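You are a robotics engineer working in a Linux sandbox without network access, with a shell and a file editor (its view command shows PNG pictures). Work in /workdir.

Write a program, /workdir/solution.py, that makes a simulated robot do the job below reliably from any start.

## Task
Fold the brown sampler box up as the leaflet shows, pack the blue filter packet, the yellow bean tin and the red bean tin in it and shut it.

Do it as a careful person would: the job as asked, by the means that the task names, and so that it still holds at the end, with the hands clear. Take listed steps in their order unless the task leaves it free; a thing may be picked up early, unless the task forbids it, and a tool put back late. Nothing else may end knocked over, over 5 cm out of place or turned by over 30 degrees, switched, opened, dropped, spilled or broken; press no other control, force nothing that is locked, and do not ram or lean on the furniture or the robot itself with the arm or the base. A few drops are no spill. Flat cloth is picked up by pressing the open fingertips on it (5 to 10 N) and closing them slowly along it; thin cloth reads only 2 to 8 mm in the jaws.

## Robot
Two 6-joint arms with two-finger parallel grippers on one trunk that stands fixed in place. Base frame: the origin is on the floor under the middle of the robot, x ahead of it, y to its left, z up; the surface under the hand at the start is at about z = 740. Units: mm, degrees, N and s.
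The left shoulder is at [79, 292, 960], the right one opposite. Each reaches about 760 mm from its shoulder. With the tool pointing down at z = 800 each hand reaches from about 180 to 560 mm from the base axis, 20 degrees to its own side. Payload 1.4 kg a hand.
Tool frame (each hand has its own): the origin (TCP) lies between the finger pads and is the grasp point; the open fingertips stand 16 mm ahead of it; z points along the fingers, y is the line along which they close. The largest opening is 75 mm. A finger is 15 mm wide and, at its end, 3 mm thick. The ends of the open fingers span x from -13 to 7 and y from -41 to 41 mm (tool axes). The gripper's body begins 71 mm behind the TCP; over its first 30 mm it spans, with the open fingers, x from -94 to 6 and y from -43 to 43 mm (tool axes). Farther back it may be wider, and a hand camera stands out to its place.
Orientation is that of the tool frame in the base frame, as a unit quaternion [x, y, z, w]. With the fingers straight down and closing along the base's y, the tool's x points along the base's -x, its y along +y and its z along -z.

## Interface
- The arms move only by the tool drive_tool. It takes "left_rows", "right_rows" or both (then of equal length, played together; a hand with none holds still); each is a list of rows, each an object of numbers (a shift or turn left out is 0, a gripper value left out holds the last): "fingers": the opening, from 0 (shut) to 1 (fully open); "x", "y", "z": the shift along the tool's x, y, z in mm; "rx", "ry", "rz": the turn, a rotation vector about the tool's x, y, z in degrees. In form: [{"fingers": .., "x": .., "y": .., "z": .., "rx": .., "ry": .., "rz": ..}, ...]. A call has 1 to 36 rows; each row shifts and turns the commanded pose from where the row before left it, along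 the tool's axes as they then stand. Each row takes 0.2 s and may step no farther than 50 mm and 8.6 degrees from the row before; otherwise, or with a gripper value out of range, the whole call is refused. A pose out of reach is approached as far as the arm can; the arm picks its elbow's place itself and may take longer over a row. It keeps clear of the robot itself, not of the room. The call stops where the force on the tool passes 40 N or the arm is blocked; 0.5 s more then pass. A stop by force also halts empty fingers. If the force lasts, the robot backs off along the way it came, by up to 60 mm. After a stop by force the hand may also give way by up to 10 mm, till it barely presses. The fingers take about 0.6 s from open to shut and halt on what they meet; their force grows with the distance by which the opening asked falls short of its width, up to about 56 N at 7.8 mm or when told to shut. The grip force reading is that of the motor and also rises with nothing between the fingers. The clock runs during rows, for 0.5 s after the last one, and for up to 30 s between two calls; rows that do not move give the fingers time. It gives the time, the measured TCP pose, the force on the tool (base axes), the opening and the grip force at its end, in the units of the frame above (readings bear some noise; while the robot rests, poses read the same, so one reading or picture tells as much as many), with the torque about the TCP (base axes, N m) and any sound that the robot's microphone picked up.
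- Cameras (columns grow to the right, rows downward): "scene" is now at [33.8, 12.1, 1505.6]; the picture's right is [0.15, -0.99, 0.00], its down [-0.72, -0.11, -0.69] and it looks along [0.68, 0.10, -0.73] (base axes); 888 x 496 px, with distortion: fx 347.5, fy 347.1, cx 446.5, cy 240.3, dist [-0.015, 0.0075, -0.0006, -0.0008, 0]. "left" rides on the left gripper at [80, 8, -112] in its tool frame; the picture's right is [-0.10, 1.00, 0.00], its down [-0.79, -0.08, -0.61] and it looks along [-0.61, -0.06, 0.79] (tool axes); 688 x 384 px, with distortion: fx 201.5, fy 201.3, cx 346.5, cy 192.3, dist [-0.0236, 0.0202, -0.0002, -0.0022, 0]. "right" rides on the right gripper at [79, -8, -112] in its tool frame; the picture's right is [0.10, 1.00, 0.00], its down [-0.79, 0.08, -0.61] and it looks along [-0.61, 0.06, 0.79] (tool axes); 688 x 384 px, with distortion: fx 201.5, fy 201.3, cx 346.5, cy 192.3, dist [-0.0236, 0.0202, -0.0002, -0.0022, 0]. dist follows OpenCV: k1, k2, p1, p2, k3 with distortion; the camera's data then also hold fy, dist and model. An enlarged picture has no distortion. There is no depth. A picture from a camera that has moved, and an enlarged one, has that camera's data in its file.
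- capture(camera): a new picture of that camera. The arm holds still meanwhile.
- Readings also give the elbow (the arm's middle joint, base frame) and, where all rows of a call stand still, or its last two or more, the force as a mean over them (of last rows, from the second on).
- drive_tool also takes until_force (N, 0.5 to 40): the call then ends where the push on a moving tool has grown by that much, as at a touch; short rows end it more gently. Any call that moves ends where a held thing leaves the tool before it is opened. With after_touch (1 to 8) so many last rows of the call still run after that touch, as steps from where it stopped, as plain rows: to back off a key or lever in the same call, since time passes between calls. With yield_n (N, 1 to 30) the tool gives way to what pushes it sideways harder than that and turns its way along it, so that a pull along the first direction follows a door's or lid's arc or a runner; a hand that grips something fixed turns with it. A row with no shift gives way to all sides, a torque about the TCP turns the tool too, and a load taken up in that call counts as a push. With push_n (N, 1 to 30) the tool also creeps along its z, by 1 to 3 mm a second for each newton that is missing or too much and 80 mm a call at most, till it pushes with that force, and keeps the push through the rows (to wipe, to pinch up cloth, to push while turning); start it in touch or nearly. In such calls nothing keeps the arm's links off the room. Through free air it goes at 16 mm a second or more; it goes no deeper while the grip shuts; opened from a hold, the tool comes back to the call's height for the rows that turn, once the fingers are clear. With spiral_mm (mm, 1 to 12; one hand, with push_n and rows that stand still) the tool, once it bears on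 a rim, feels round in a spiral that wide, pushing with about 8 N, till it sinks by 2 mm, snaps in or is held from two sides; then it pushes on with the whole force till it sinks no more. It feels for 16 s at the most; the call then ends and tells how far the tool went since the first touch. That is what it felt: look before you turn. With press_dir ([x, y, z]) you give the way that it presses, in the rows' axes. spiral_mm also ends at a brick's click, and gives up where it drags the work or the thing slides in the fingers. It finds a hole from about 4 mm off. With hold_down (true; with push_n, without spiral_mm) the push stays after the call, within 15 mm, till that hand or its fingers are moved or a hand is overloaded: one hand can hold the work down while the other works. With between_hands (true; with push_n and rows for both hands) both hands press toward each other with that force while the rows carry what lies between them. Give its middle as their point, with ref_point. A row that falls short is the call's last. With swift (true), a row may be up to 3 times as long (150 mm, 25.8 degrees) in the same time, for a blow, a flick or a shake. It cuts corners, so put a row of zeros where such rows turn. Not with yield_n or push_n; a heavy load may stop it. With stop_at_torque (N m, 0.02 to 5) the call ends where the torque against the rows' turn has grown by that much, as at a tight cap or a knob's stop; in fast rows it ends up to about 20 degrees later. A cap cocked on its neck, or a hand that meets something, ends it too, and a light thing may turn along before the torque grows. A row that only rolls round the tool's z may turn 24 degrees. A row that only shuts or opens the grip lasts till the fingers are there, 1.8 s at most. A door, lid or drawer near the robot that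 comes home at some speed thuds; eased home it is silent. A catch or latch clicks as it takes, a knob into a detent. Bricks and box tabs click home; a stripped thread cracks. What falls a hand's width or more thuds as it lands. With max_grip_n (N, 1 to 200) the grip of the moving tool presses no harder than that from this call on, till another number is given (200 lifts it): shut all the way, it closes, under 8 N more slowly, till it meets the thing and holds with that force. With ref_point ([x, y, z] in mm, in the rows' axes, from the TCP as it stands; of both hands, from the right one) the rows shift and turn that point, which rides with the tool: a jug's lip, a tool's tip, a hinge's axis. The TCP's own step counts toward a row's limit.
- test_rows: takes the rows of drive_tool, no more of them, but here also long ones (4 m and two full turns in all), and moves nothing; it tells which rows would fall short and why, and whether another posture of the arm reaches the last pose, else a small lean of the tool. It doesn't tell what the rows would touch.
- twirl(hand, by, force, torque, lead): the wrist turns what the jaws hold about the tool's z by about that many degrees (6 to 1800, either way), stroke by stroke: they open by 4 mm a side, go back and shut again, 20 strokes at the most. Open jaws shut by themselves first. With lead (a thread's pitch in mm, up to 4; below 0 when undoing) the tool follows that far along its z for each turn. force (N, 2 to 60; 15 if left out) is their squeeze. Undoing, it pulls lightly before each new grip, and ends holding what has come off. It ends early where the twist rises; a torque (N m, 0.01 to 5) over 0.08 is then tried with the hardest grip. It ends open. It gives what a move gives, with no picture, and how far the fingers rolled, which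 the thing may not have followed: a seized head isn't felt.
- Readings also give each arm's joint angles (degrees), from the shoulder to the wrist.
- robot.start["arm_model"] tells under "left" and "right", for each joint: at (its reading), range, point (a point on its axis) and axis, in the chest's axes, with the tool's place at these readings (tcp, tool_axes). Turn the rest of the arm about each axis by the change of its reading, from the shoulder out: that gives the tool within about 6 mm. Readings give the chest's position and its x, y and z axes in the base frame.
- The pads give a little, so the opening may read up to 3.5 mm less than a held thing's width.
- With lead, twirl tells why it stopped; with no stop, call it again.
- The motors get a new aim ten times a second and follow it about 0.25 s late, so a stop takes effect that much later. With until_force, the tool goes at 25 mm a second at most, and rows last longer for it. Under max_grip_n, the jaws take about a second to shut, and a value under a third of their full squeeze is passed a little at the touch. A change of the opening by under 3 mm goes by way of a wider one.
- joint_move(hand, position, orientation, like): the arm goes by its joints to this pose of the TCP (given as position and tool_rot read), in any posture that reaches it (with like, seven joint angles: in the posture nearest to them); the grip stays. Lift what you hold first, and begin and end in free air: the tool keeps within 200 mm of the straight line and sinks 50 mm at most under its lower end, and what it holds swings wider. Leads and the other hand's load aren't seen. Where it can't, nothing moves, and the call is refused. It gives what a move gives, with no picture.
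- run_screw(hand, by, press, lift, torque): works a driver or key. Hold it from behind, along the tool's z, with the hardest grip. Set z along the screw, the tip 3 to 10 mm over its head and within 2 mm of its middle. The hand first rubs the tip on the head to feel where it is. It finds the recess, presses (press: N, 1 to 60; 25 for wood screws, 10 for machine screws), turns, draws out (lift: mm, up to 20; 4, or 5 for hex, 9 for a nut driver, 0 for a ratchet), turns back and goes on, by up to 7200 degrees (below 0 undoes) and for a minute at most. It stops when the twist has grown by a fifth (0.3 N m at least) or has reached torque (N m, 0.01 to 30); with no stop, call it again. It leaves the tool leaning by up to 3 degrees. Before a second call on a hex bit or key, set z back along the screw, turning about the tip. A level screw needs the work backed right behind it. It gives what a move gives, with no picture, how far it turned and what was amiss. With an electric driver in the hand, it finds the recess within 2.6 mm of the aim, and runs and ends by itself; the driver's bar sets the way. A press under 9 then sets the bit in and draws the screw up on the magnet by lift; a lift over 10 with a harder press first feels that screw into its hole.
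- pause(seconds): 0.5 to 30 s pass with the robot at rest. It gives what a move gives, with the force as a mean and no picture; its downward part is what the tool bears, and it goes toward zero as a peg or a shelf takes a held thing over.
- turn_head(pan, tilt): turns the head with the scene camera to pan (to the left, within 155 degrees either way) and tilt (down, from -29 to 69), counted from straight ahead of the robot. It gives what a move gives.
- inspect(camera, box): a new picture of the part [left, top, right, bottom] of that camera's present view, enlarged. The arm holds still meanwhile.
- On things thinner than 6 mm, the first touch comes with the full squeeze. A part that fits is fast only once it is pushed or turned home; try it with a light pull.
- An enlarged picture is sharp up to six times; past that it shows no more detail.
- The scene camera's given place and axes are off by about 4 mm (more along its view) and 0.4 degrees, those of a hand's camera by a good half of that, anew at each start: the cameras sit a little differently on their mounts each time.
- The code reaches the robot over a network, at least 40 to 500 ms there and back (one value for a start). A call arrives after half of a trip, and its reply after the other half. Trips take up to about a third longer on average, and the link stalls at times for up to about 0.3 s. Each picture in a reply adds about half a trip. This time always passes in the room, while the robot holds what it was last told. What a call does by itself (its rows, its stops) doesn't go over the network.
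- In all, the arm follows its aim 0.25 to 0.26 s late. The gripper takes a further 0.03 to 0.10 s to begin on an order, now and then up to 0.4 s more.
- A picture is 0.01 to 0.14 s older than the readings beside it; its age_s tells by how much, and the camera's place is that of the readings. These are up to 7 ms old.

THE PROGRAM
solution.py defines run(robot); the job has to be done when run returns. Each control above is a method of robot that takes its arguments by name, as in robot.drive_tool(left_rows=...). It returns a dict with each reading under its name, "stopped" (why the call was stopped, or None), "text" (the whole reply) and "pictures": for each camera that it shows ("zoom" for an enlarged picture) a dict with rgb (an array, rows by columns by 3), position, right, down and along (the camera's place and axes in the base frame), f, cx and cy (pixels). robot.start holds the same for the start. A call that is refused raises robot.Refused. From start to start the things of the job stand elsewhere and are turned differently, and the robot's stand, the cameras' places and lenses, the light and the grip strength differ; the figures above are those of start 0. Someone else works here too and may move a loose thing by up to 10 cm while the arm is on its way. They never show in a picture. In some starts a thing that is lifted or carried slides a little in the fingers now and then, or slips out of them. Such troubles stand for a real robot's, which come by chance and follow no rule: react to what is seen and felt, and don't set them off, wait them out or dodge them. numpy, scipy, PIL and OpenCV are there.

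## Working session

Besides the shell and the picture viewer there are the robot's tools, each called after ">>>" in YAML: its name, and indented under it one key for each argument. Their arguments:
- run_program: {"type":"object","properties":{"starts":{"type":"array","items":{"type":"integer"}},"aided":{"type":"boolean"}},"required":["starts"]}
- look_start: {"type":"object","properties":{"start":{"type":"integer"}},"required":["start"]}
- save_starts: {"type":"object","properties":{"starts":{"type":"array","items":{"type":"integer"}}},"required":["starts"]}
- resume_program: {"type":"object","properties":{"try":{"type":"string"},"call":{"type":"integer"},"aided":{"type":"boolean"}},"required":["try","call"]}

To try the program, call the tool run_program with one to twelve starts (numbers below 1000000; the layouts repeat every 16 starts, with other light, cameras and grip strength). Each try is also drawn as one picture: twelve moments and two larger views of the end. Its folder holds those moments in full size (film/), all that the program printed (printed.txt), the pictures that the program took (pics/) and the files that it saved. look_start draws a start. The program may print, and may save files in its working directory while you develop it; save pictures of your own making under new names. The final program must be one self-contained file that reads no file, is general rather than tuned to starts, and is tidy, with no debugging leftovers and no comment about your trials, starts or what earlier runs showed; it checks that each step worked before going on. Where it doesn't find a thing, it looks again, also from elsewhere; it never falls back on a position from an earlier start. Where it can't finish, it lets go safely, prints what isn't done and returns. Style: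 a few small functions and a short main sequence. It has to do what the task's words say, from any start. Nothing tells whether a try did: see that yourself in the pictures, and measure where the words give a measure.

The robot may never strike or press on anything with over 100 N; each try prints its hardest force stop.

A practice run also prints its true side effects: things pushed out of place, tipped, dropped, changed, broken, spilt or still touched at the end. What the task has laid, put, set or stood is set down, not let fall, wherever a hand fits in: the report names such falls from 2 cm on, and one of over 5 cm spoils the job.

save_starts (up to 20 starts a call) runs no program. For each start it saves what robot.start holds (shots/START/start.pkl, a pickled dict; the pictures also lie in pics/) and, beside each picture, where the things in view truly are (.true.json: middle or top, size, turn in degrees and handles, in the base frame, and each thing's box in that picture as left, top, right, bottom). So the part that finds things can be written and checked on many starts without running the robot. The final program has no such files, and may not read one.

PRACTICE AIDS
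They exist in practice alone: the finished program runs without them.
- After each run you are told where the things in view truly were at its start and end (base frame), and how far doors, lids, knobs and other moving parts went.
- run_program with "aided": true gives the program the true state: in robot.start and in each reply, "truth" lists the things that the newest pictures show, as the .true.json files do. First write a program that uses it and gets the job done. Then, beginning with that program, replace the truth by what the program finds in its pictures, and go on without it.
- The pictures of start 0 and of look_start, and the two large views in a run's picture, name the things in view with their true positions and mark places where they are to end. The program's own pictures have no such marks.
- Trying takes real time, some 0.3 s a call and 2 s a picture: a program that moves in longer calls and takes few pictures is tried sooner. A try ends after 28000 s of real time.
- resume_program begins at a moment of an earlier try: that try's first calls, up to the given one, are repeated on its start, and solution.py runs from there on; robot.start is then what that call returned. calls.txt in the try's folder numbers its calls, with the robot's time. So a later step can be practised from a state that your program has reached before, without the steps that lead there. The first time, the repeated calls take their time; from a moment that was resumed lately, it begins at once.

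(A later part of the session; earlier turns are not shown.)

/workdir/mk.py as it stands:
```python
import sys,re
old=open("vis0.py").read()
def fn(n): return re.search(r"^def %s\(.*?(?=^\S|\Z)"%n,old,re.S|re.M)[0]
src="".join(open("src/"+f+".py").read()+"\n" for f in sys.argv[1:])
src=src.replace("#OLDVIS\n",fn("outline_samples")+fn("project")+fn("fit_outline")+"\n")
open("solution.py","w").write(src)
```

```bash
cd /workdir/src; cat c_steps.py
```

```text
# ---------------------------------------------------------------- holding and carrying the box

DOWN = (0, 0, -1)
Flap = namedtuple("Flap", "x y heading length")  # a place on a crease, the way and the length of the panel beyond it
FLAPS = {"near wall": Flap(-86.5, -55, 180, 53), "far wall": Flap(86.5, -60, 0, 53),
         "near wing": Flap(-82, -265, 180, 44.7), "far wing": Flap(82, -268, 0, 44.7),
         "lid flap": Flap(-20, -316.5, -90, 44.1), "inner wall": Flap(-45, 148, 90, 56.2)}


def crease(box, flap):
    """A frame on a crease: x along the flat panel, away from the crease, and z up."""
    return box @ pose_of(rz(flap.heading), [flap.x, flap.y, 0])


def along(distance, angle):
    """The point (x, z) of a panel at this distance from its crease when it is bent up by the angle."""
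    return np.array([distance * cos(angle), distance * sin(angle) + CARD / 2])


def astride(frame, facing, point, roll=0, offset=0, depth=0, lean=0):
    """A tool pose that closes across a crease, its camera to the side `facing` and rolled about the crease.

    The middle of the fingertips lies `offset` inside of the point (x, z) and `depth` beyond it.
    """
    out, z = np.array([cos(roll), 0, sin(roll)]), np.array([sin(roll), 0, -cos(roll)])
    return frame @ tool([point[0], 0, point[1]] - offset * out + depth * z, z, [0, facing, 0], lean)


def hover(bot, scene, hand, pose, height):
    """Go to above a pose, and make sure that the box has not been moved meanwhile."""
    bot.let_go(hand)
    bot.travel(hand, pose, height)
    if not scene.unmoved():
        raise Trouble("the box has moved")


def press_on(bot, scene, hand, pose, press, corner=TIP):
    """Keep the box still by pressing the shut fingertips on it."""
    behind = shifted(raised(pose, 6), -85 * pose[:3, 2])
    bot.let_go(hand)
    bot.travel(hand, shifted(behind, [-20, 50 * SIDE[hand], 0]), pose[2, 3] - TABLE + 80)
    bot.go(**{hand: [0, behind, raised(pose, 6)]}, grip=FULL_GRIP)
    bot.go(**{hand: aim(raised(pose, bot.land(hand, pose)), (0, 0, -press), corner)})
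    bot.arms[hand].holding = "press"


def hold(bot, scene, hand, spot, tilt):
    """Press on a spot of the flat card, leaning away from the other hand."""
    side, corner = SIDE[hand], (7, 0, 16)
    if bot.arms[hand].holding != spot:
        press_on(bot, scene, hand, scene.box @ tool(spot, [0, -side * sin(tilt), -cos(tilt)], [0, side, 0], at=corner),
                 20, corner)
        bot.arms[hand].holding = spot


def hold_front(bot, scene):
    """Keep the box still by clamping its finished front wall in the left hand."""
    def pose():
        return astride(crease(scene.box, Flap(35, 91.5, 90, 53)), 1, (-3.5, 20), lean=-15)

    if bot.arms["left"].holding == "clamp":
        return
    hover(bot, scene, "left", pose(), 90)
    bot.go(left=[aim(raised(pose(), 50), width=35), pose(), 0], grip=FULL_GRIP)
    if not 5 < bot.width("left") < 13:
        raise Trouble("the front wall is not in the fingers")
    bot.go(left=aim(pose(), (0, 0, -19)))
    bot.arms["left"].holding = "clamp"


def slide(bot, scene, hand, place):
    """Take the box, which is clamped in the hand, to another place on the table."""
    grip, (far, angle) = inv(scene.box) @ bot.goal(hand), apart(scene.box, place)
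    bot.go(**{hand: [box @ grip for box in between(scene.box, place, int(max(far / 15, angle / 3)) + 1)]}, step=40)
    scene.box = place


def stands_at(scene, place):
    far, angle = apart(scene.box, place)
    return far < 28 and angle < 6


# ---------------------------------------------------------------- walls, wings and flap

def best_facing(arm, poses):
    """The side for the camera that leaves most room for the poses which `poses(facing)` gives."""
    return max((1, -1), key=lambda facing: min(arm.room(arm.within_reach(pose)) for pose in poses(facing)))


def pinch(bot, scene, name, flap):
    """Start a flat panel on its way up: nip its edge against a finger pressed on the card, and roll the hand."""
    hand, press = "left" if name == "inner wall" else "right", (0, 0, -20)

    def start(facing):
        edge = along(flap.length, scene.bend(name))
        return astride(crease(scene.box, flap), facing, (edge[0] + 7, 0), -2.2, 37.5)

    bot.park(OTHER[hand])
    facing = best_facing(bot.arms[hand], lambda f: [astride(crease(scene.box, flap), f, (u, 0), roll)
                                                    for u, roll in ((25, 0), (10, 35))])
    hover(bot, scene, hand, start(facing), 70)
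    pose, frame, edge = start(facing), crease(scene.box, flap), along(flap.length, scene.bend(name))
    bot.go(**{hand: [aim(raised(pose, edge[1] + 25), width=75), raised(pose, 7)]}, grip=FULL_GRIP)
    bot.go(**{hand: aim(raised(pose, bot.land(hand, pose)), press)})
    bot.go(**{hand: flap.length - 8}, grip=12)
    finger = np.array([0, -facing * (bot.width(hand) / 2 + 2), 16])
    pivot = apply(inv(frame) @ bot.pose(hand), finger)[[0, 2]]
    inside, rise, most = edge[0] - bot.width(hand) - 2, max(0, edge[1] - 2.5), 30 if scene.bend(name) < 3 else 35
    way = []
    for roll in np.linspace(0, most, int(np.ceil(most / 8)) + 1)[1:]:
        pad = np.array([inside - rise * sin(roll), CARD / 2 + rise * cos(roll)])
        ahead = pad @ [cos(roll), sin(roll)]
        gap = np.sqrt(max(0, ahead ** 2 - pad @ pad + flap.length ** 2)) - ahead
        way.append(aim(astride(frame, facing, pivot, roll, -gap / 2 - 1), press, finger))
    bot.go(**{hand: way}, grip=12, turn=8.4)
    away = [aim(astride(frame, facing, pivot, most, -gap / 2), (0, 0, -8), finger, 75),
            astride(frame, facing, pivot + [-4, 8], most, -39), astride(frame, facing, pivot + [-4, 14], 15, -39),
            astride(frame, facing, pivot + [0, 70], 0, -25)]
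    bot.go(**{hand: away}, grip=FULL_GRIP)
    scene.look(name)


def loosen(bot, scene, name, flap, angle=21):
    repeat(bot, scene, f"lifting the {name}", lambda: scene.bend(name) > angle, lambda: pinch(bot, scene, name, flap), 10)


def clamp(bot, scene, name, flap, facing):
    """Take a loosened panel by its edge and turn it upright."""
    hand, angle = "right", scene.bend(name)

    def gap(a):
        return (depth * sin(90 - tilt - a) + CARD) / cos(90 - tilt - a)

    def pose(a, deep):
        return astride(crease(scene.box, flap), facing, along(flap.length, a), -tilt, gap(a) / 2, deep)

    for tilt in np.minimum(np.clip(70 - angle, -20, 15), (15, 10, 5)):
        depth = min(24, (along(flap.length, angle)[1] - 4) / cos(tilt))
        if bot.arms[hand].room(pose(angle, depth)) > 0:
            break
    bot.park("left")
    hover(bot, scene, hand, pose(angle, depth), 80)
    bot.go(right=[aim(pose(angle, -8), width=abs(gap(angle)) + 24), pose(angle, depth)], grip=FULL_GRIP)
    bot.go(right=0, grip=25)
    upright = astride(crease(scene.box, flap), facing, along(flap.length, 90) + [0, 3], depth=depth)
    bot.go(right=[raised(pose(a, depth), 2) for a in np.linspace(angle, 90 - tilt, 4)[1:]] + [upright], step=8)
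    bot.go(right=0, grip=FULL_GRIP)
    if bot.width(hand) < 1.2:
        raise Trouble(f"the {name} is not in the fingers")


def bring_home(bot, scene):
    """Take the blank by a side wall to where both hands can work on it."""
    arm, name = bot.arms["right"], "near wall" if scene.box[0, 3] > 350 else "far wall"

    def room(flap, facing):
        return min(arm.room(astride(crease(box, flap), facing, (u, z), roll))
                   for box, u, z, roll in ((scene.box, 35, 10, -15), (scene.box, 10, 0, 35), (scene.home, 0, 30, 0)))

    flap, facing = max(((FLAPS[name]._replace(y=y), facing) for y in (-55, -25, 25, 55) for facing in (1, -1)),
                       key=lambda choice: min(room(*choice), 12))
    loosen(bot, scene, name, flap)
    clamp(bot, scene, name, flap, facing)
    slide(bot, scene, "right", scene.home)
    bot.go(right=[raised(bot.goal("right"), -3), 45, 45, raised(bot.goal("right"), 60)])
    scene.look(name)


def fold(bot, scene, name, facing, spot, most, press, dwell):
    """Bend a panel far past upright and keep it there for a while, so that it springs back to upright."""
    flap, opening = FLAPS[name], 28
    reach, finger = flap.length - 15, (0, -facing * opening / 2, 16)

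    def push(angle, inward=0, down=0):
        face = along(reach, angle) + CARD / 2 * np.array([sin(angle), -cos(angle)])
        return aim(astride(frame, facing, face, 0, opening / 2), frame[:3, :3] @ [-inward, 0, -down], finger)

    loosen(bot, scene, name, flap)
    clamp(bot, scene, name, flap, facing)
    bot.go(right=raised(bot.goal("right"), -3))
    scene.glance(name)
    frame = crease(scene.box, flap)
    hold(bot, scene, "left", spot, 35)
    bot.go(right=aim(astride(frame, facing, along(reach, 90)), width=opening), grip=FULL_GRIP)
    bot.go(right=[push(110, 5, 1), push(130, 4.5, 3), push(148, 4, 5), push(most, press / 3.5, press)], step=8)
    if dwell:
        bot.call("pause", seconds=dwell)
    bot.go(right=[push(angle) for angle in np.linspace(most, 100, 4)[1:]]
           + [astride(frame, facing, along(reach + rise, 90)) for rise in (0, 60)], step=20)
    bot.let_go("left")
    scene.look(name)


# ---------------------------------------------------------------- ears and front wall

# The hand, the signs of the ear's corner, the least and the most that the hand turns with the ear, and its lean.
EARS = {"far front ear": ("left", 1, 1, -10, 120, -12), "near front ear": ("left", -1, 1, 28, 105, 0),
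        "near back ear": ("right", -1, -1, 10, 105, -15), "far back ear": ("right", 1, -1, -10, 120, 0)}


def turn_ear(bot, scene, name):
    """Swing an ear far inward between the open fingers. Drawing a front ear down rights its side wall."""
    hand, sx, sy, least, most, lean = EARS[name]

    def way(angle):
        return np.array([-sx * sin(angle), sy * cos(angle), 0])

    def at(angle, width=None, z=25, force=0, radius=50):
        pose = tool([sx * 86.5, sy * 88.2, z] + radius * way(angle), DOWN, sx * way(np.clip(angle - 5, least, most)), lean)
        return aim(scene.box @ pose, scene.box[:3, :3] @ way(angle + 90) * force, width=width)

    if hand == "left":
        hold(bot, scene, "right", (0, -50, 3), 38)
    else:
        hold_front(bot, scene)
    start = scene.bend(name)
    hover(bot, scene, hand, at(start).pose, 95)
    bot.go(**{hand: [at(start, 38, 75), at(start)]}, step=20, grip=FULL_GRIP)
    swing = [at(angle, width, force=1.5)
             for angle, width in ((15, None), (35, None), (55, 20), (75, 12), (95, 12), (115, None)) if angle > start]
    swing += ([at(132, 17, 28, 2, 55), at(147, None, 32, 2.3, 62)] if sx > 0 else
              [at(132, 16, 25, 2.5, 51), at(152, None, 25, 3, 52)])
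    bot.go(**{hand: swing}, step=12)
    bot.call("pause", seconds=12)
    bot.go(**{hand: [at(130, None, 28, 0, 54), at(110, None, 32, 0, 48), at(93, None, 36, 0, 45)]}, step=20)
    if "front" in name:
        bot.go(**{hand: 0}, grip=8)
        bot.go(**{hand: at(93, None, 18, 0, 45)}, step=6)
    bot.go(**{hand: [20, 20, at(93, None, 95)]}, grip=FULL_GRIP)
    scene.look(name, "far wall" if sx > 0 else "near wall")


FRONT = Flap(0, 91.5, 90, 53)


def jaws(frame, point, tilt, width, finger, force=(0, 0)):
    """A waypoint of the left hand at the front wall, with its outer (1) or inner (-1) fingertip at the point."""
    return aim(astride(frame, 1, point, -tilt, finger * width / 2, lean=-15), frame[:3, :3] @ [force[0], 0, force[1]],
               width=width)


def over_front(scene, offset, tilt):
    """The front wall's crease, corrected by the height that was felt with a steeply tilted hand."""
    return raised(crease(scene.box, FRONT), offset * min(1, 0.35 + tilt / 50))


def on_inner_wall(scene, offset, *stations):
    """A way for the inner fingertip on the inner wall, while the outer one backs the upright front wall.

    Each station gives the bends of wall top and inner wall, the fingertip's distance from the crease between
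    them, the hand's tilt, and the force outward and upward.
    """
    def toward(angle):
        return np.array([-sin(angle), cos(angle)])

    way = []
    for top, inner, distance, tilt, gap, *force in np.vstack([np.linspace(a, b, 4)[1:]
                                                         for a, b in zip(stations, stations[1:])]):
        point = [gap, 54.4] + 7 * toward(top) + distance * toward(top + inner) + CARD / 2 * toward(top + inner - 90)
        width = max(19 * (tilt > 20), (gap + CARD / 2 - point[0]) / cos(tilt))
        way.append(jaws(over_front(scene, offset, tilt), point, tilt, 3.3 * round(width / 3.3 + 0.2), -1, force))
    return way


def raise_front(bot, scene, offset):
    """Get under the loosened inner wall, raise the front wall with it and start the wall top over."""
    def under(radius, angle, width):
        return aim(astride(over_front(scene, offset, 50), 1, along(radius, angle), -50, -width / 2 - 3, lean=-15),
                   width=width)

    angle = scene.bend("inner wall")
    radius = 53.5 + 53.4 * cos(angle) - (53.4 * sin(angle) - 8) / 1.5
    bot.go(left=[under(120, 3.3, 0), under(radius + 2, 4, 0), under(radius + 1, 12, 0), under(radius, 22, 0),
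                 under(radius, 34, 0)], step=8)
    if bot.miss("left") > 10:
        raise Trouble("the fingers did not get under the inner wall")
    bot.go(left=[under(radius, 48, 0)] + [under(radius, a, 20) for a in (62, 76, 88)], step=12)
    if scene.variant == "A":
        bot.go(left=[under(radius - 1, 72, 20), under(radius - 4, 58, 20)] + [under(69, a, 20) for a in (52, 66, 80, 94)], step=12)
        bot.go(left=on_inner_wall(scene, offset, (5, 15, 11, 50, 0, -2, -2), (12, 28, 11, 50, 0, -3.8, -3.2), (35, 28, 10, 48, 0, -3.2, -6.2)), step=4)
        bot.go(left=on_inner_wall(scene, offset, (35, 28, 10, 48, 0, -3.2, -6.2), (55, 32, 9, 42, 1, -0.6, -11), (45, 25, 9, 40, 4, -1.4, -3.8), (62, 32, 9, 38, 2, 0, -12)), step=4)
    else:
        bot.go(left=on_inner_wall(scene, offset, (0, 3, 36, 50, 0, 0, 0), (10, 18, 36, 50, 0, -2.5, -1), (28, 34, 32, 46, 1, -1.5, -4), (42, 44, 25, 42, 2, 1, -6)), step=6)
        bot.go(left=on_inner_wall(scene, offset, (42, 44, 25, 42, 2, 1, -6), (52, 42, 16, 39, 2, 3, -9), (62, 36, 10, 38, 2, 3, -12)), step=4)


def raise_front_again(bot, scene, offset):
    """Push a front wall that has sprung back upright again, by its outer face."""
    frame, start = over_front(scene, offset, 40), scene.angles["front wall"] - 14
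    way = [jaws(frame, along(50, angle), 40, 26, 1, (-2 * (angle > start), 0)) for angle in np.linspace(start, 86, 5)]
    bot.go(left=[raised(way[0].pose, 20)] + way, step=8)
    bot.go(left=jaws(frame, (3, 53), 40, 26, 1, (-2, 0)), step=4)


def roll_front(bot, scene):
    """Roll the wall top and the inner wall over the ears, and squeeze till the tabs click into their slots."""
    def beyond():
        return jaws(crease(scene.box, FRONT), (124, 0), 50, 6, 1).pose

    def squeeze(height, push, width=None):
        return jaws(over_front(scene, offset, 0), (1.4, height), 0, 9.8, 1, (0, -push))._replace(width=width)
< truncated lines 302-318 >
...ft=squeeze(height, push), grip=grip)
    bot.go(left=[28, 28, squeeze(22, 0), 45, jaws(crease(scene.box, FRONT), (22, 95), 0, 45, 1)], step=15, grip=FULL_GRIP)
    scene.look("front wall", "wall top", "inner wall")


def press_front(bot, scene):
    """Press on the top of a front wall that stands but has not clicked."""
    pose = astride(crease(scene.box, FRONT), 1, (-6, 56), lean=-15)
    press_on(bot, scene, "left", pose, 24)
    bot.let_go("left")
    scene.look("front wall", "wall top", "inner wall")


def lock_front(bot, scene):
    if not front_stands(scene):
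        roll_front(bot, scene)
    if front_stands(scene) and bot.clicks < 2:
        press_front(bot, scene)


def front_stands(scene):
    return scene.angles["front wall"] > 84 and scene.bend("inner wall") > 168


def move_over(bot, scene):
    """Slide the tray to the left, so that the left hand can reach the lid."""
    bot.park("right")
    hold_front(bot, scene)
    bot.go(left=raised(bot.goal("left"), 2))
    slide(bot, scene, "left", scene.second_home)
    bot.go(left=[raised(bot.goal("left"), -2), 35, 35, raised(bot.goal("left"), 75)])
    bot.arms["left"].holding = None
    scene.look()


# ---------------------------------------------------------------- back wall and lid

SLANT = (0, -sin(50), -cos(50))  # the way of the left fingers at the lid's flap


def lid_frame(back, lid):
    """A frame on the crease between back wall and lid: -y along the lid, z off its inner face."""
    return pose_of(rx(-back), [0, -91.5, CARD / 2]) @ pose_of(rx(-lid), [0, -53.1, 0])


def lift_lid(bot, scene):
    """Lift the lid off the table by its near wing, so that a finger can get behind it."""
    def pose(back, lid):
        return scene.box @ lid_frame(back, lid) @ tool([-82, -110, 20], DOWN, [0, -1, 0], -45)

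    back, lid = scene.angles["back wall"], scene.angles["lid"]
    bot.park("right")
    hold(bot, scene, "left", (0, 45, 3), 25)
    hover(bot, scene, "right", pose(back, lid), 100)
    bot.go(right=[aim(raised(pose(back, lid), 45), width=30), pose(back, lid), 0], grip=FULL_GRIP)
    if bot.width("right") < 1.2:
        raise Trouble("the wing is not in the fingers")
    bot.go(right=[pose(*angles) for angles in np.linspace((back, lid), (50, 6), 8)[1:]])
    bot.call("pause", seconds=5)
    bot.go(right=[pose(*angles) for angles in np.linspace((50, 6), (26, 1), 4)[1:]])
    bot.go(right=[24, 24, pose(26, 1) @ twist([0, 0, -50, 0, 0, 0]), raised(pose(26, 1) @ twist([0, 0, -50, 0, 0, 0]), 40)])
    scene.look("back wall", "lid")


def behind_lid(scene, back, lid, gap=0, press=0):
    """The shut fingers of the right hand at the lid's outer face, or at its upper edge while it leans back."""
    frame = lid_frame(back, lid)
    if back + lid < 90:
        point = apply(frame, [0, -172, 0]) + [0, -4.4 - gap, -30]
    else:
        point = apply(frame, [0, -142, -4.4 * sin(back + lid) - 1.4 * cos(back + lid) ** 2 - gap])
    return aim(scene.box @ tool(point, [0, sin(16), -cos(16)], [-1, 0, 0]), scene.box[:3, :3] @ frame[:3, 2] * press)


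def push_lid(bot, scene, to):
    """Get behind the lid, push the back wall upright and bend the lid over by `to`; gives the angles on the way."""
    start = np.array([scene.angles["back wall"], scene.angles["lid"]])
    hover(bot, scene, "right", behind_lid(scene, *start, 25).pose, 235 * sin(min(start.sum(), 90)) + 25)
    middle = np.array([90, max(15, start[1])])
    angles = [*np.linspace(start, middle, 8), *np.linspace(middle, (90, to), int(abs(to - middle[1]) / 7) + 1)[1:]]
    bot.go(right=[behind_lid(scene, *start, 25)._replace(width=0)], grip=FULL_GRIP)
    bot.go(right=[behind_lid(scene, *pair, 0, 1.2) for pair in angles], step=20)
    if bot.miss("right") > 14:
        raise Trouble("the lid does not follow")
    return angles


def raise_back(bot, scene):
    """Stand the back wall up, with the lid on it, long enough to crease it."""
    hold(bot, scene, "left", (0, 45, 3), 25)
    angles = push_lid(bot, scene, 15)
    bot.call("pause", seconds=15)
    bot.go(right=[behind_lid(scene, *pair) for pair in angles[::-1] if pair[0] > 50]
           + [behind_lid(scene, 45, 3, 20), raised(behind_lid(scene, 45, 3, 20).pose, 70)], step=20)
    scene.look("back wall", "lid")


def on_flap(scene, lid, flap, force=0):
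    """The shut fingers of the left hand on the outer face of the lid's flap."""
    frame = lid_frame(90, lid) @ pose_of(rx(-flap), [0, -171.9, 0])
    return aim(scene.box @ tool(apply(frame, [0, -25, 0]), SLANT, [-1, 0, 0]), scene.box[:3, :3] @ frame[:3, 2] * force)


def tuck_lid(bot, scene):
    """Bend the lid over with one hand while the other leads its flap inside the front wall."""
    flap = scene.angles["lid flap"]
    bot.park("right")
    press_on(bot, scene, "left", scene.box @ tool([0, 82, 56], SLANT, [-1, 0, 0]), 8)
    push_lid(bot, scene, 60)
    bot.arms["left"].holding = None
    bot.go(left=[bot.goal("left"), shifted(bot.goal("left"), [0, 30, 20]), shifted(on_flap(scene, 62, flap).pose, [0, 25, 0])])
    scene.glance("back wall", "lid")
    lag = np.clip(150 - lid_bend(scene), -4, 4)
    for stations in (((62, flap), (64, flap + 8), (66, 98), (68, 106), (70, 113)), [(lid, 115) for lid in range(72, 81, 2)]):
        bot.go(right=[behind_lid(scene, 90, lid + lag, 0, 2) for lid, _ in stations],
               left=[on_flap(scene, lid, bend, 2) for lid, bend in stations])
    bot.go(left=shifted(bot.goal("left"), -90 * bot.goal("left")[:3, 2]), step=15)
    bot.go(right=behind_lid(scene, 90, 84 + lag, 0, 3), step=6)
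    if bot.miss("right") > 13:
        raise Trouble("the lid does not go in")
    press_lid(bot, scene, 5, lag)


def press_lid(bot, scene, press, lag=0):
    """Press the tucked lid level with the walls, and give its creases time to set."""
    bot.go(right=behind_lid(scene, 90, 90 + lag, 0, press), step=6)
    bot.call("pause", seconds=15)
    bot.go(right=[behind_lid(scene, 90, 90, gap) for gap in (0, 15, 40, 80)], step=8)
    bot.call("pause", seconds=3)
    scene.look("back wall", "lid")


def shut_lid(bot, scene):
    if lid_bend(scene) < 168:
        return tuck_lid(bot, scene)
    hover(bot, scene, "right", behind_lid(scene, 90, 80, 25).pose, 130)
    bot.go(right=behind_lid(scene, 90, 80, 25)._replace(width=0), grip=FULL_GRIP)
    press_lid(bot, scene, 10, 1)


def lid_bend(scene):
    return scene.angles["back wall"] + scene.angles["lid"]


def lid_shut(scene):
    return scene.angles["back wall"] > 82 and lid_bend(scene) > 177


# ---------------------------------------------------------------- the goods

# Where each is to lie in the box, and the way in which the fingers close on it there.
PLACES = {"blue filter packet": (-33, 30, 90), "yellow bean tin": (43, 28, 90), "red bean tin": (0, -40, 0)}


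def grip_on(lean, tilt=0, offset=0):
    """The tool's pose on a good, in a frame under the good whose x is the way in which the fingers close."""
    height = 5 + max(0, -lean - 45) + abs(tilt) / 4
    return tool([0, offset, height], [sin(tilt), 0, -cos(tilt)], [0, 1, 0], lean)


PLAIN_GRIP = grip_on(-22)  # the wedge-shaped fingers stand evenly about their tips


def all_grips(name):
    """Ways to take a good that lies very near or very far, the plainest first."""
    choices = product((-22, -32, -40, -46, -50, -5, 10, 25), (0, -4, 4, -8, 8), (0, 4 if "tin" in name else 18))
    return [grip_on(*choice) for choice in sorted(choices, key=lambda c: abs(c[0] + 22) + 3 * abs(c[1]) + c[2])]


def room_at(bot, scene, name, pose):
    """The room that the left arm has in this pose, and that its fingers and camera have among the other goods."""
    parts = apply(pose, [[0, 42, 16], [0, -42, 16], CAMERA])
    gaps = [(norm(parts - [*other[:2], TABLE + 10], axis=1) - [40, 40, 65]).min()
            for key, other in scene.goods.items() if key != name]
    return min(bot.arms["left"].room(pose), *gaps)


def best_grasp(bot, scene, name, grips):
    """The good's frame and the first of the grips that there is room for, or None."""
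    x, y, yaw = scene.goods[name]
    places = [on_table(x, y, yaw + turn) for turn in range(0, 360, 15 if "tin" in name else 180)]
    for grip in grips:
        place = max(places, key=lambda place: room_at(bot, scene, name, place @ grip))
        if room_at(bot, scene, name, place @ grip) > 3:
            return place, grip
    return None


def draw_nearer(bot, scene, name):
    """Hook the shut fingers behind the near end of a good that lies badly for a grasp, and pull it round."""
    arm, (x, y, yaw) = bot.arms["left"], scene.goods[name]
    heading = np.degrees(np.arctan2(y - arm.base[1], x - arm.base[0]))
    yaw = heading + (50 if "tin" in name else (yaw - heading + 90) % 180 - 90)
    end = 0 if "tin" in name else 18 * np.sign(yaw - heading)
    points = apply(on_table(x, y, yaw), [[across, end, 7] for across in (52, 20, -15)])

    def poses(facing):
        return [arm.within_reach(tool(point, DOWN, rz(heading) @ [0, facing, 0], -22)) for point in points]

    way = poses(best_facing(arm, poses))
    bot.travel("left", way[0], 70)
    bot.go(left=[aim(raised(way[0], 30), width=0), *way, raised(way[-1], 60)], step=12, grip=FULL_GRIP)
    bot.park("left")
    scene.find_goods()


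def pick(bot, scene, name, grips):
    """Lift a good with the left hand, watching it on the way down; gives the grip that it took."""
    bot.let_go("left")
    for _ in range(4):
        place, grip = best_grasp(bot, scene, name, grips) or (None, None)
        if place is None:
            raise Trouble(f"the {name} is out of reach")
        bot.travel("left", place @ grip, 75)
        for height in (70, 30):
            bot.go(left=aim(raised(place @ grip, height), width=75), step=15, grip=FULL_GRIP)
            scene.look_at_good(name)
            x, y, yaw = scene.goods[name]
            if norm(place[:2, 3] - [x, y]) > 15:
                break
            place = on_table(x, y, yaw_of(place) + ("tin" not in name) * ((yaw - yaw_of(place) + 90) % 180 - 90))
        else:
            pose = raised(place @ grip, scene.floor_under(name))
            bot.go(left=[raised(pose, 25), pose], step=7)
            bot.go(left=0, grip=20)
            bot.go(left=raised(pose, 30), step=15)
            check_held(bot, name)
            return grip
    raise Trouble(f"the {name} does not stay put")


def check_held(bot, name):
    if not 44 < bot.width("left") < 60:
        raise Trouble(f"the {name} is not in the fingers")


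def put(bot, scene, name, place, grip, height):
    """Carry the held good at this height to the place, set it down and let go."""
    pose, start = place @ grip, bot.goal("left")
    bot.go(left=[raised(start, max(0, pose[2, 3] + height - start[2, 3])), raised(pose, height)], step=25)
    check_held(bot, name)
    bot.go(left=[raised(pose, 12), raised(pose, 1)], step=10)
    opening = bot.width("left") + 11
    bot.go(left=[opening, opening, raised(pose, 80)], step=20, grip=FULL_GRIP)
    scene.goods[name] = np.r_[place[:2, 3], yaw_of(place)]
    scene.look_at_good(name)


def is_aside(bot, scene, name):
    return scene.goods[name][1] > scene.row - 20 and best_grasp(bot, scene, name, [PLAIN_GRIP]) is not None


def set_aside(bot, scene, name):
    """Move a good out of the way of the folding, to a free place on the left that is in easy reach."""
    if best_grasp(bot, scene, name, all_grips(name)) is None:
        return draw_nearer(bot, scene, name)
    grip = pick(bot, scene, name, all_grips(name))
    others = np.array([good[:2] for key, good in scene.goods.items() if key != name])
    now = yaw_of(bot.goal("left") @ inv(grip))
    places = [on_table(x, scene.row, now + turn) for x in range(int(max(scene.near + 48, 320)), 600, 10)
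              if norm(others - [x, scene.row], axis=1).min() > 88 for turn in sorted(range(-150, 151, 15), key=abs)]
    place = max(places, key=lambda place: min(8, room_at(bot, scene, name, place @ grip),
                                              room_at(bot, scene, name, place @ PLAIN_GRIP)))
    put(bot, scene, name, place, grip, 30)


def is_packed(scene, name):
    x, y, _ = apply(inv(scene.box), [*scene.goods[name][:2], TABLE])
    return np.hypot(x - PLACES[name][0], y - PLACES[name][1]) < 12


def pack(bot, scene, name):
    bot.park("right")
    if best_grasp(bot, scene, name, [PLAIN_GRIP]) is None:
        return set_aside(bot, scene, name)
    pick(bot, scene, name, [PLAIN_GRIP])
    x, y, closing = PLACES[name]
    put(bot, scene, name, scene.box @ pose_of(rz(closing), [x, y, CARD]), PLAIN_GRIP, 68)


# ---------------------------------------------------------------- the job

def repeat(bot, scene, what, done, action, tries=4):
    """Do an action until the pictures show that it has worked."""
    for _ in range(tries):
        if done():
            return
        try:
            action()
        except Trouble:
            bot.back_off()
            scene.look_again()
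    if not done():
        raise GiveUp(what)


def job(bot, scene):
    def step(what, done, action, *arguments, tries=4):
        repeat(bot, scene, what, done, lambda: action(bot, scene, *arguments), tries)

    def bend(name, least, action, *arguments):
        aims = iter(least - 1.5 * np.arange(5))
        step(f"folding the {name}", lambda: scene.bend(name) > next(aims), action, name, *arguments)

    for name in sorted(PLACES, key=lambda name: norm(scene.goods[name][:2] - bot.arms["left"].base[:2])):
        step(f"setting the {name} aside", lambda: is_aside(bot, scene, name), set_aside, name, tries=6)
    step("placing the blank", lambda: stands_at(scene, scene.home), bring_home)
    bend("near wall", 88, fold, 1, (45, 55, 3), 157, 17, 18)
    bend("far wall", 88, fold, 1, (-40, 55, 3), 154, 16, 15)
    loosen(bot, scene, "inner wall", FLAPS["inner wall"], 17)
    bend("far front ear", 81, turn_ear)
    bend("near front ear", 81, turn_ear)
    step("locking the front wall", lambda: front_stands(scene), lock_front)
    bend("near back ear", 85, turn_ear)
    bend("far back ear", 85, turn_ear)
    step("moving the tray", lambda: stands_at(scene, scene.second_home), move_over)
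    bend("near wing", 88, fold, 1, (45, -162, 3), 172, 6, 1.5)
    bend("far wing", 88, fold, -1, (-50, -162, 3), 172, 6, 1.5)
    bend("lid flap", 73, fold, -1, (0, -165, 3), 161, 5, 0)
    step("lifting the lid", lambda: scene.angles["back wall"] > 12, lift_lid)
    step("raising the back wall", lambda: scene.angles["back wall"] > 32, raise_back, tries=2)
    for name in PLACES:
        step(f"packing the {name}", lambda: is_packed(scene, name), pack, name)
    step("shutting the lid", lambda: lid_shut(scene), shut_lid)


def run(robot):
    bot = Bot(robot)
    try:
        scene = Scene(bot)
        job(bot, scene)
    except (GiveUp, Trouble) as failure:
        print("Not done:", failure)
        bot.back_off()
    else:
        bot.park("right")
        bot.park("left")
```

```bash
cd /workdir/src; sed -n 295,322p c_steps.py; cat b_truth.py; cat z_debug.py; cat mk.py
```

```text
def roll_front(bot, scene):
    """Roll the wall top and the inner wall over the ears, and squeeze till the tabs click into their slots."""
    def beyond():
        return jaws(crease(scene.box, FRONT), (124, 0), 50, 6, 1).pose

    def squeeze(height, push, width=None):
        return jaws(over_front(scene, offset, 0), (1.4, height), 0, 9.8, 1, (0, -push))._replace(width=width)

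    hold(bot, scene, "right", (0, -50, 3), 38)
    hover(bot, scene, "left", beyond(), 100)
    bot.go(left=[aim(raised(beyond(), 40), width=0), raised(beyond(), 5)], grip=FULL_GRIP)
    offset, bot.clicks = bot.land("left", beyond()), 0
    (raise_front if scene.angles["front wall"] < 20 else raise_front_again)(bot, scene, offset)
    bot.go(left=on_inner_wall(scene, offset, (55, 34, 10, 38, 2, 0, -10), (85, 38, 11, 36, 2, 0, -14)), step=4)
    bot.go(left=on_inner_wall(scene, offset, (85, 38, 11, 36, 2, 0, -14), (92, 46, 16, 24, 2, 0, -13),
                              (92, 58, 22, 12, 2, 0, -11)), step=5)
    bot.go(left=on_inner_wall(scene, offset, (92, 58, 22, 12, 2, 0, -11), (92, 68, 28, 0, 2, 0, -9),
                              (92, 78, 32, 0, 2, 0, -8), (90, 86, 35, 0, 2, 0, -7)), step=5)
    if bot.miss("left") > 14:
        raise Trouble("the inner wall does not go down")
    bot.go(left=[squeeze(20, 7, 0), 0, 0])
    for height, push, grip in ((15, 6, 6), (11, 16, 12), (7, 24, 18)):
        if bot.clicks < 2:
            bot.go(left=squeeze(height, push), grip=grip)
    bot.go(left=[28, 28, squeeze(22, 0), 45, jaws(crease(scene.box, FRONT), (22, 95), 0, 45, 1)], step=15, grip=FULL_GRIP)
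    scene.look("front wall", "wall top", "inner wall")


CARD = 2.8
import pickle, sys, time
from scipy.ndimage import map_coordinates, gaussian_filter
np.set_printoptions(precision=1, suppress=True, linewidth=200)
NAMES={"right side":"near wall","left side":"far wall","right front ear":"near front ear","left front ear":"far front ear","right back ear":"near back ear","left back ear":"far back ear","right lid wing":"near wing","left lid wing":"far wing"}
HINGES=list(NAMES.values())+["front wall","wall top","inner wall","back wall","lid","lid flap"]
SHORT=dict(zip(HINGES,"nw fw nfe ffe nbe fbe nwi fwi F T I B L flap".split()))
PIV={"back wall":(0,-91.5),"front wall":(0,91.5),"far wall":(86.5,0),"near wall":(-86.5,0),"lid":(0,-144.5),"near wing":(-82,-231.4),"far wing":(82,-231.4),"lid flap":(0,-316.5)}
def camera_pose(pic):
    u,_,v=np.linalg.svd(np.column_stack([pic["right"],pic["down"],pic["along"]]));return pose_of(u@v,pic["position"])
HALF=[(0,201.4),(30,201.4),(31.5,204.2),(63,204.2),(64.7,201.4),(81,201.4),(83.5,144.5),(87.6,144.5),(89.8,147.3),(128,147.3),(137.7,127.5),(137.7,88.2),(139.4,88.2),(139.4,-88.2),(137.7,-88.2),(137.7,-127.5),(128,-147.3),(89.8,-147.3),(86.5,-144.6),(82.7,-144.6),(82.7,-150.6),(91,-152.3),(99.7,-158),(108.7,-168),(117.7,-182),(126.7,-199.6),(126.7,-292),(82.7,-309.3),(82.7,-316.5),(77,-316.5),(65.5,-360.6),(0,-360.6)]
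OUT=np.array(HALF+[(-x,y) for x,y in HALF[-2:0:-1]],float)
ap=apply
#OLDVIS
LAY={(498,-94):(0,305,450,720),(494,-131):(1,305,340,740),(390,-216):(2,205,340,575),(377,-251):(3,200,393,572),(453,-129):(4,295,445,610),(375,-151):(5,245,390,630),(429,-128):(6,215,350,570),(452,-92):(8,305,445,700),(370,-31):(9,190,510,575),(314,-264):(10,190,295,515),(508,17):(11,295,505,620),(425,-200):(12,295,345,645),(422,-241):(13,245,342,595),(427,-142):(14,245,350,640),(455,-279):(15,308,345,700)}
def true_state(truth,angles):
    A=[];B=[];goods={}
    for t in truth:
        n=t["name"][18:];n=NAMES.get(n,n)
        if "now" in t: angles[n]=t["now"]
        if t["name"].endswith(("tin","packet")) and "centre" in t and not t["name"].startswith("goal"): goods[t["name"]]=np.r_[t["centre"][:2],t["yaw"]]
    for t in truth:
        n=t["name"][18:];n=NAMES.get(n,n)
        if t["name"]=="brown sampler box": A.append((0,0));B.append(t["centre"][:2])
        elif n in PIV and (n.endswith("wall") or abs(angles["back wall"])+abs(angles["lid"])<5): A.append(PIV[n]);B.append(t["pivot"][:2])
    if len(set(A))<3: return None,goods
    A=np.array(A,float);B=np.array(B,float);a=A-A.mean(0);b=B-B.mean(0)
    psi=np.degrees(np.arctan2((a[:,0]*b[:,1]-a[:,1]*b[:,0]).sum(),(a*b).sum()))
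    return on_table(*(B.mean(0)-rz(psi)[:2,:2]@A.mean(0)),psi),goods
class Scene:
    def __init__(s,bot):
        s.bot=bot;bot.scene=s;s.box=np.eye(4);s.angles=dict.fromkeys(HINGES,0.);s.goods={};s.rec=[]
        rest={h:tool([250,480*SIDE[h],TABLE+250],[0,0,-1],[-1,0,0]) for h in SIDE}
        s.take(bot.robot.start["truth"]);bot.go(**rest,step=40)
        bot.call("turn_head",pan=0.,tilt=62.)
        s.find_goods();s.whole=s.pic;s.take(s.shoot("scene",True))
        s.layout,s.near,left,s.far=min(LAY.items(),key=lambda kv:norm(np.array(kv[0])-s.box[:2,3]))[1]
        x=min(385,s.far-160);s.home=on_table(max(s.near+102,x),-95);s.second_home=on_table(max(s.near+120,x),35);s.row=min(275,left-45)
        w=f=s.variant="BABBABBABABABAAB"[s.layout]
        log("LAYOUT",s.layout,w,f,s.box[:2,3],yaw_of(s.box))
        for h in SIDE: s.calibrate(h);bot.go(**{h:rest[h]},step=40)
    def bend(s,name): return s.angles[name]+(s.angles["wall top"] if name=="inner wall" else 0)
    def take(s,truth):
        box,goods=true_state(truth,s.angles);s.goods.update(goods)
        if box is not None: s.box=box
        T={NAMES.get(t["name"][18:],t["name"][18:]):t for t in truth}
        D={n:d for n,d in (("lid",0),("near wing",86.9),("far wing",86.9),("lid flap",171.9)) if n in T}
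        if D and not MOCK and not("back wall" in T and "lid" in T):
            def res(x):
                r=[(apply(lid_frame(*x),[0,-d,0])-apply(inv(s.box),T[n]["pivot"]))[1:]*[.3,1] for n,d in D.items()]
                r+=[[(abs(sin(x.sum()))-abs(T[n]["axis"][2]))*150,(abs(cos(x.sum()))-norm(T[n]["axis"][:2]))*150] for n in D if "wing" in n]
                return np.r_[np.ravel(r),[(x[i]-s.angles[n])*(10 if n in T else .01) for i,n in enumerate(("back wall","lid"))]]
            x=min((least_squares(res,x0) for x0 in ([10,0.],[80,30.],[85,80.])),key=lambda r:r.cost).x
            s.angles["back wall"],s.angles["lid"]=x
    def shoot(s,cam,zoom=False,tag=""):
        if zoom:
            c=project(s.whole,apply(inv(camera_pose(s.whole))@s.box,[0,-70,20]));w=760/norm(apply(s.box,[0,-70,20])-s.whole["position"])*s.whole["f"]
            l,t=np.clip(c[0]-w/2,0,888-w),np.clip(c[1]-w*.28,0,496-w*.56)
            r=s.bot.call("inspect",camera=cam,box=[int(l),int(t),int(l+w),int(t+w*.56)])
        else: r=s.bot.call("capture",camera=cam)
        s.pic=r["pictures"]["zoom" if zoom else cam];a=s.bot.arms.get(cam)
        s.rec.append(dict(n=s.bot.n,cam=cam,zoom=zoom,tag=tag,pic={k:v for k,v in s.pic.items() if k!="rgb"},truth=r["truth"],box=s.box.copy(),angles=dict(s.angles),
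            arms={h:dict(error=a.error.copy(),mount=a.mount,reading={k:v for k,v in s.bot.reading.items() if k.startswith(h)},goal=a.goal.pose) for h,a in s.bot.arms.items()}))
        pickle.dump(s.rec,open("rec.pkl","wb"));return r["truth"]
    def look(s,*names):
        for h in ("right","left"):
            if not s.bot.arms[h].holding: s.bot.park(h)
        s.glance(*names,who=2)
    def unmoved(s):
        old=s.box;s.take(s.shoot("scene",True,("hover",())));return apart(old,s.box)[0]<12
    def glance(s,*names,who=1):
        old=s.box;tag=(sys._getframe(who).f_code.co_name+"?"*(who==1),names)
        s.take(s.shoot("scene",True,tag))
        log("  SEE"," ".join("%s=%.0f"%(SHORT[k],v) for k,v in s.angles.items() if abs(v)>1),"| %s %.0f moved %s"%(s.box[:2,3],yaw_of(s.box),untwist(inv(old)@s.box)[[0,1,5]]))
    def look_again(s):
        s.find_goods();s.look("all")
    def find_goods(s): s.take(s.shoot("scene",tag="goods"));log("  GOODS",s.goods)
    def look_at_good(s,name): s.take(s.shoot("left",tag=name));log("  GOOD",name,s.goods[name])
    def floor_under(s,name): return CARD*(abs(apply(inv(s.box),[*s.goods[name][:2],TABLE])[:2]).max()<90)
    def calibrate(s,hand):
        bot=s.bot;arm=bot.arms[hand];rng=np.random.default_rng(1);views=[];c=(s.box[:3,3]+s.home[:3,3])/2
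        for _ in range(600):
            p=c+[rng.uniform(-130,30),rng.uniform(-100,100)+(70 if hand=="left" else -50),rng.uniform(70,170)]
            d=p-arm.base;R=rz(np.degrees(np.arctan2(d[1],d[0])))@ry(rng.uniform(-40,10))@rx(rng.uniform(-45,45))@ry(180)@rz(rng.uniform(-100,100))
            T=pose_of(R,p)
            if arm.room(T)<10 or max(apply(T,WRIST)[0],apply(T,CAMERA)[0])>s.far-110 or apart(T,arm.sent)[1]>110: continue
            bot.go(**{hand:aim(T,width=0 if len(views)%4 else 75)},step=40)
            if MOCK: break
            s.take(s.shoot(hand,tag="cal"));pic=s.pic;read=camera_pose(pic)@inv(arm.mount)
            C,k,e,cov=fit_outline(pic,inv(arm.true_pose(read)@twist(arm.error[9:])@arm.mount)@s.box)
            if k<80: log("  few",k);continue
            views.append((read,s.box@inv(C)@inv(arm.mount)))
            def res(x):
                return np.r_[np.ravel([untwist(inv(seen)@arm.true_pose(r,error=x)@twist(x[9:]))*[1,1,1,5,5,5]/.8 for r,seen in views]),x/np.r_[1,1.5,1.5,3,2,2,15,15,15,2.3,2.3,2.3,.25,.25,.25]]
            if len(views) in (1,3,12): arm.error=least_squares(res,arm.error,loss="soft_l1",f_scale=2,max_nfev=8).x
            if len(views)==12: log("CAL",hand,arm.error,np.sqrt((res(arm.error)[:-15].reshape(-1,6)**2).mean(0))*.8);break
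MOCK=False
LOG=open("log.txt","w");T0=time.time();BOT=[None]
def log(*a): print(BOT[0].n if BOT[0] else 0,*a,file=LOG,flush=True)
PlainBot=Bot
class Bot(PlainBot):
    def __init__(s,robot): s.n=0;BOT[0]=s;s.scene=None;super().__init__(robot)
    def call(s,control,**kw):
        try: r=super().call(control,**kw)
        except Trouble as e: log("  REFUSED",str(e)[:150]);raise
        s.n+=1
        odd=[l[:230] for l in r["text"].split("\n") if l.startswith(("heard","stopped","left hand","right hand"))] if control in("drive_tool","joint_move","pause") else []
        if odd: log("  TEXT",odd)
        return r
    def go(s,*a,**kw):
        f=sys._getframe(1);f=f.f_back if f.f_code.co_name in("land","lift","travel") else f
        try: super().go(*a,**kw)
        finally:
            for h in SIDE:
                if h in kw:
                    Bi=inv(s.scene.box) if s.scene else np.eye(4);T=s.pose(h);G=s.goal(h);r=s.reading
                    log("   .%s:%d"%(f.f_code.co_name,f.f_lineno-f.f_code.co_firstlineno),h[0],"tip",apply(Bi@T,TIP),"e",Bi[:3,:3]@(apply(T,TIP)-apply(G,TIP)),"%.1f"%apart(T,G)[1],"F",(Bi[:3,:3]@r[h+"_ft_force"]).round().astype(int),"w",r[h+"_grip_width"],"g",r[h+"_grip_force"])
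            if not MOCK and f.f_code.co_name in("raise_front","raise_front_again","roll_front","tuck_lid") and "left" in kw and f.f_lineno-f.f_code.co_firstlineno>11:
                A=dict(s.scene.angles);true_state(s.robot.capture(camera="left")["truth"],A);s.n+=1
                log("    PEEK"," ".join("%s=%.0f"%(SHORT[k],A[k]) for k in(("back wall","lid","lid flap") if "lid" in f.f_code.co_name else("near wall","far wall","front wall","wall top","inner wall"))))
def repeat(bot, scene, what, done, action, tries=4):
    for i in range(tries):
        if done(): return
        log("STEP",what,i,"t %.0f real %.0f cpu %.0f"%(bot.reading["t"],time.time()-T0,time.process_time()))
        try: action()
        except Trouble as e:
            log("TROUBLE",str(e)[:150]);bot.back_off();scene.look_again()
    if not done(): log("GIVEUP",what);raise GiveUp(what)cat: mk.py: No such file or directory
```

```bash
cd /workdir; ls; ls src tmp | head -100; ls runs | tail -40; ls shots | head -30
```

```text
__pycache__
build.py
core0.py
core1.py
e1.py
e10.py
e11.py
e12.py
e13.py
e14.py
e2.py
e3.py
e4.py
e5.py
e6.py
e7.py
e8.py
e9.py
lg
lib0.py
lidlog
mk.py
mock.py
pics
runs
shots
solution.py
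src
start0
summ.py
tmp
vis0.py
src:
a_arm.py
b_truth.py
c_steps.py
z_debug.py

tmp:
005_start0.pkl
005_start4.pkl
a.png
a_arm_052.py
b.png
c_steps_052.py
ear2.py
ear_geo.py
fit0.png
fit1.png
fit10.png
fit11.png
fit12.png
fit13.png
fit14.png
fit15.png
fit16.png
fit17.png
fit18.png
fit19.png
fit2.png
fit20.png
fit21.png
fit22.png
fit23.png
fit24.png
fit25.png
fit26.png
fit27.png
fit28.png
fit29.png
fit3.png
fit30.png
fit31.png
fit32.png
fit33.png
fit34.png
fit35.png
fit36.png
fit37.png
fit38.png
fit39.png
fit4.png
fit40.png
fit5.png
fit6.png
fit7.png
fit8.png
fit9.png
fitcap.py
geo.py
k.py
kin0.py
m1.txt
m2.txt
mock
mont.py
mosaic_raw.png
near.py
probe2.py
reach.py
reach2.py
t1.py
t2.py
t3.py
t4.py
top.py
047_start6
048_start6
049_start6
050_start6
051_start0
051_start1
051_start10
051_start11
051_start12
051_start15
051_start2
051_start3
051_start4
051_start6
051_start8
051_start9
052_start0
052_start1
052_start10
052_start11
052_start12
052_start14
052_start2
052_start3
052_start4
052_start6
052_start8
052_start9
053_start16
053_start17
053_start18
053_start20
053_start21
053_start22
053_start24
053_start25
053_start26
053_start29
053_start30
053_start31
0
1
10
11
12
13
14
15
2
3
4
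5
6
8
9
```

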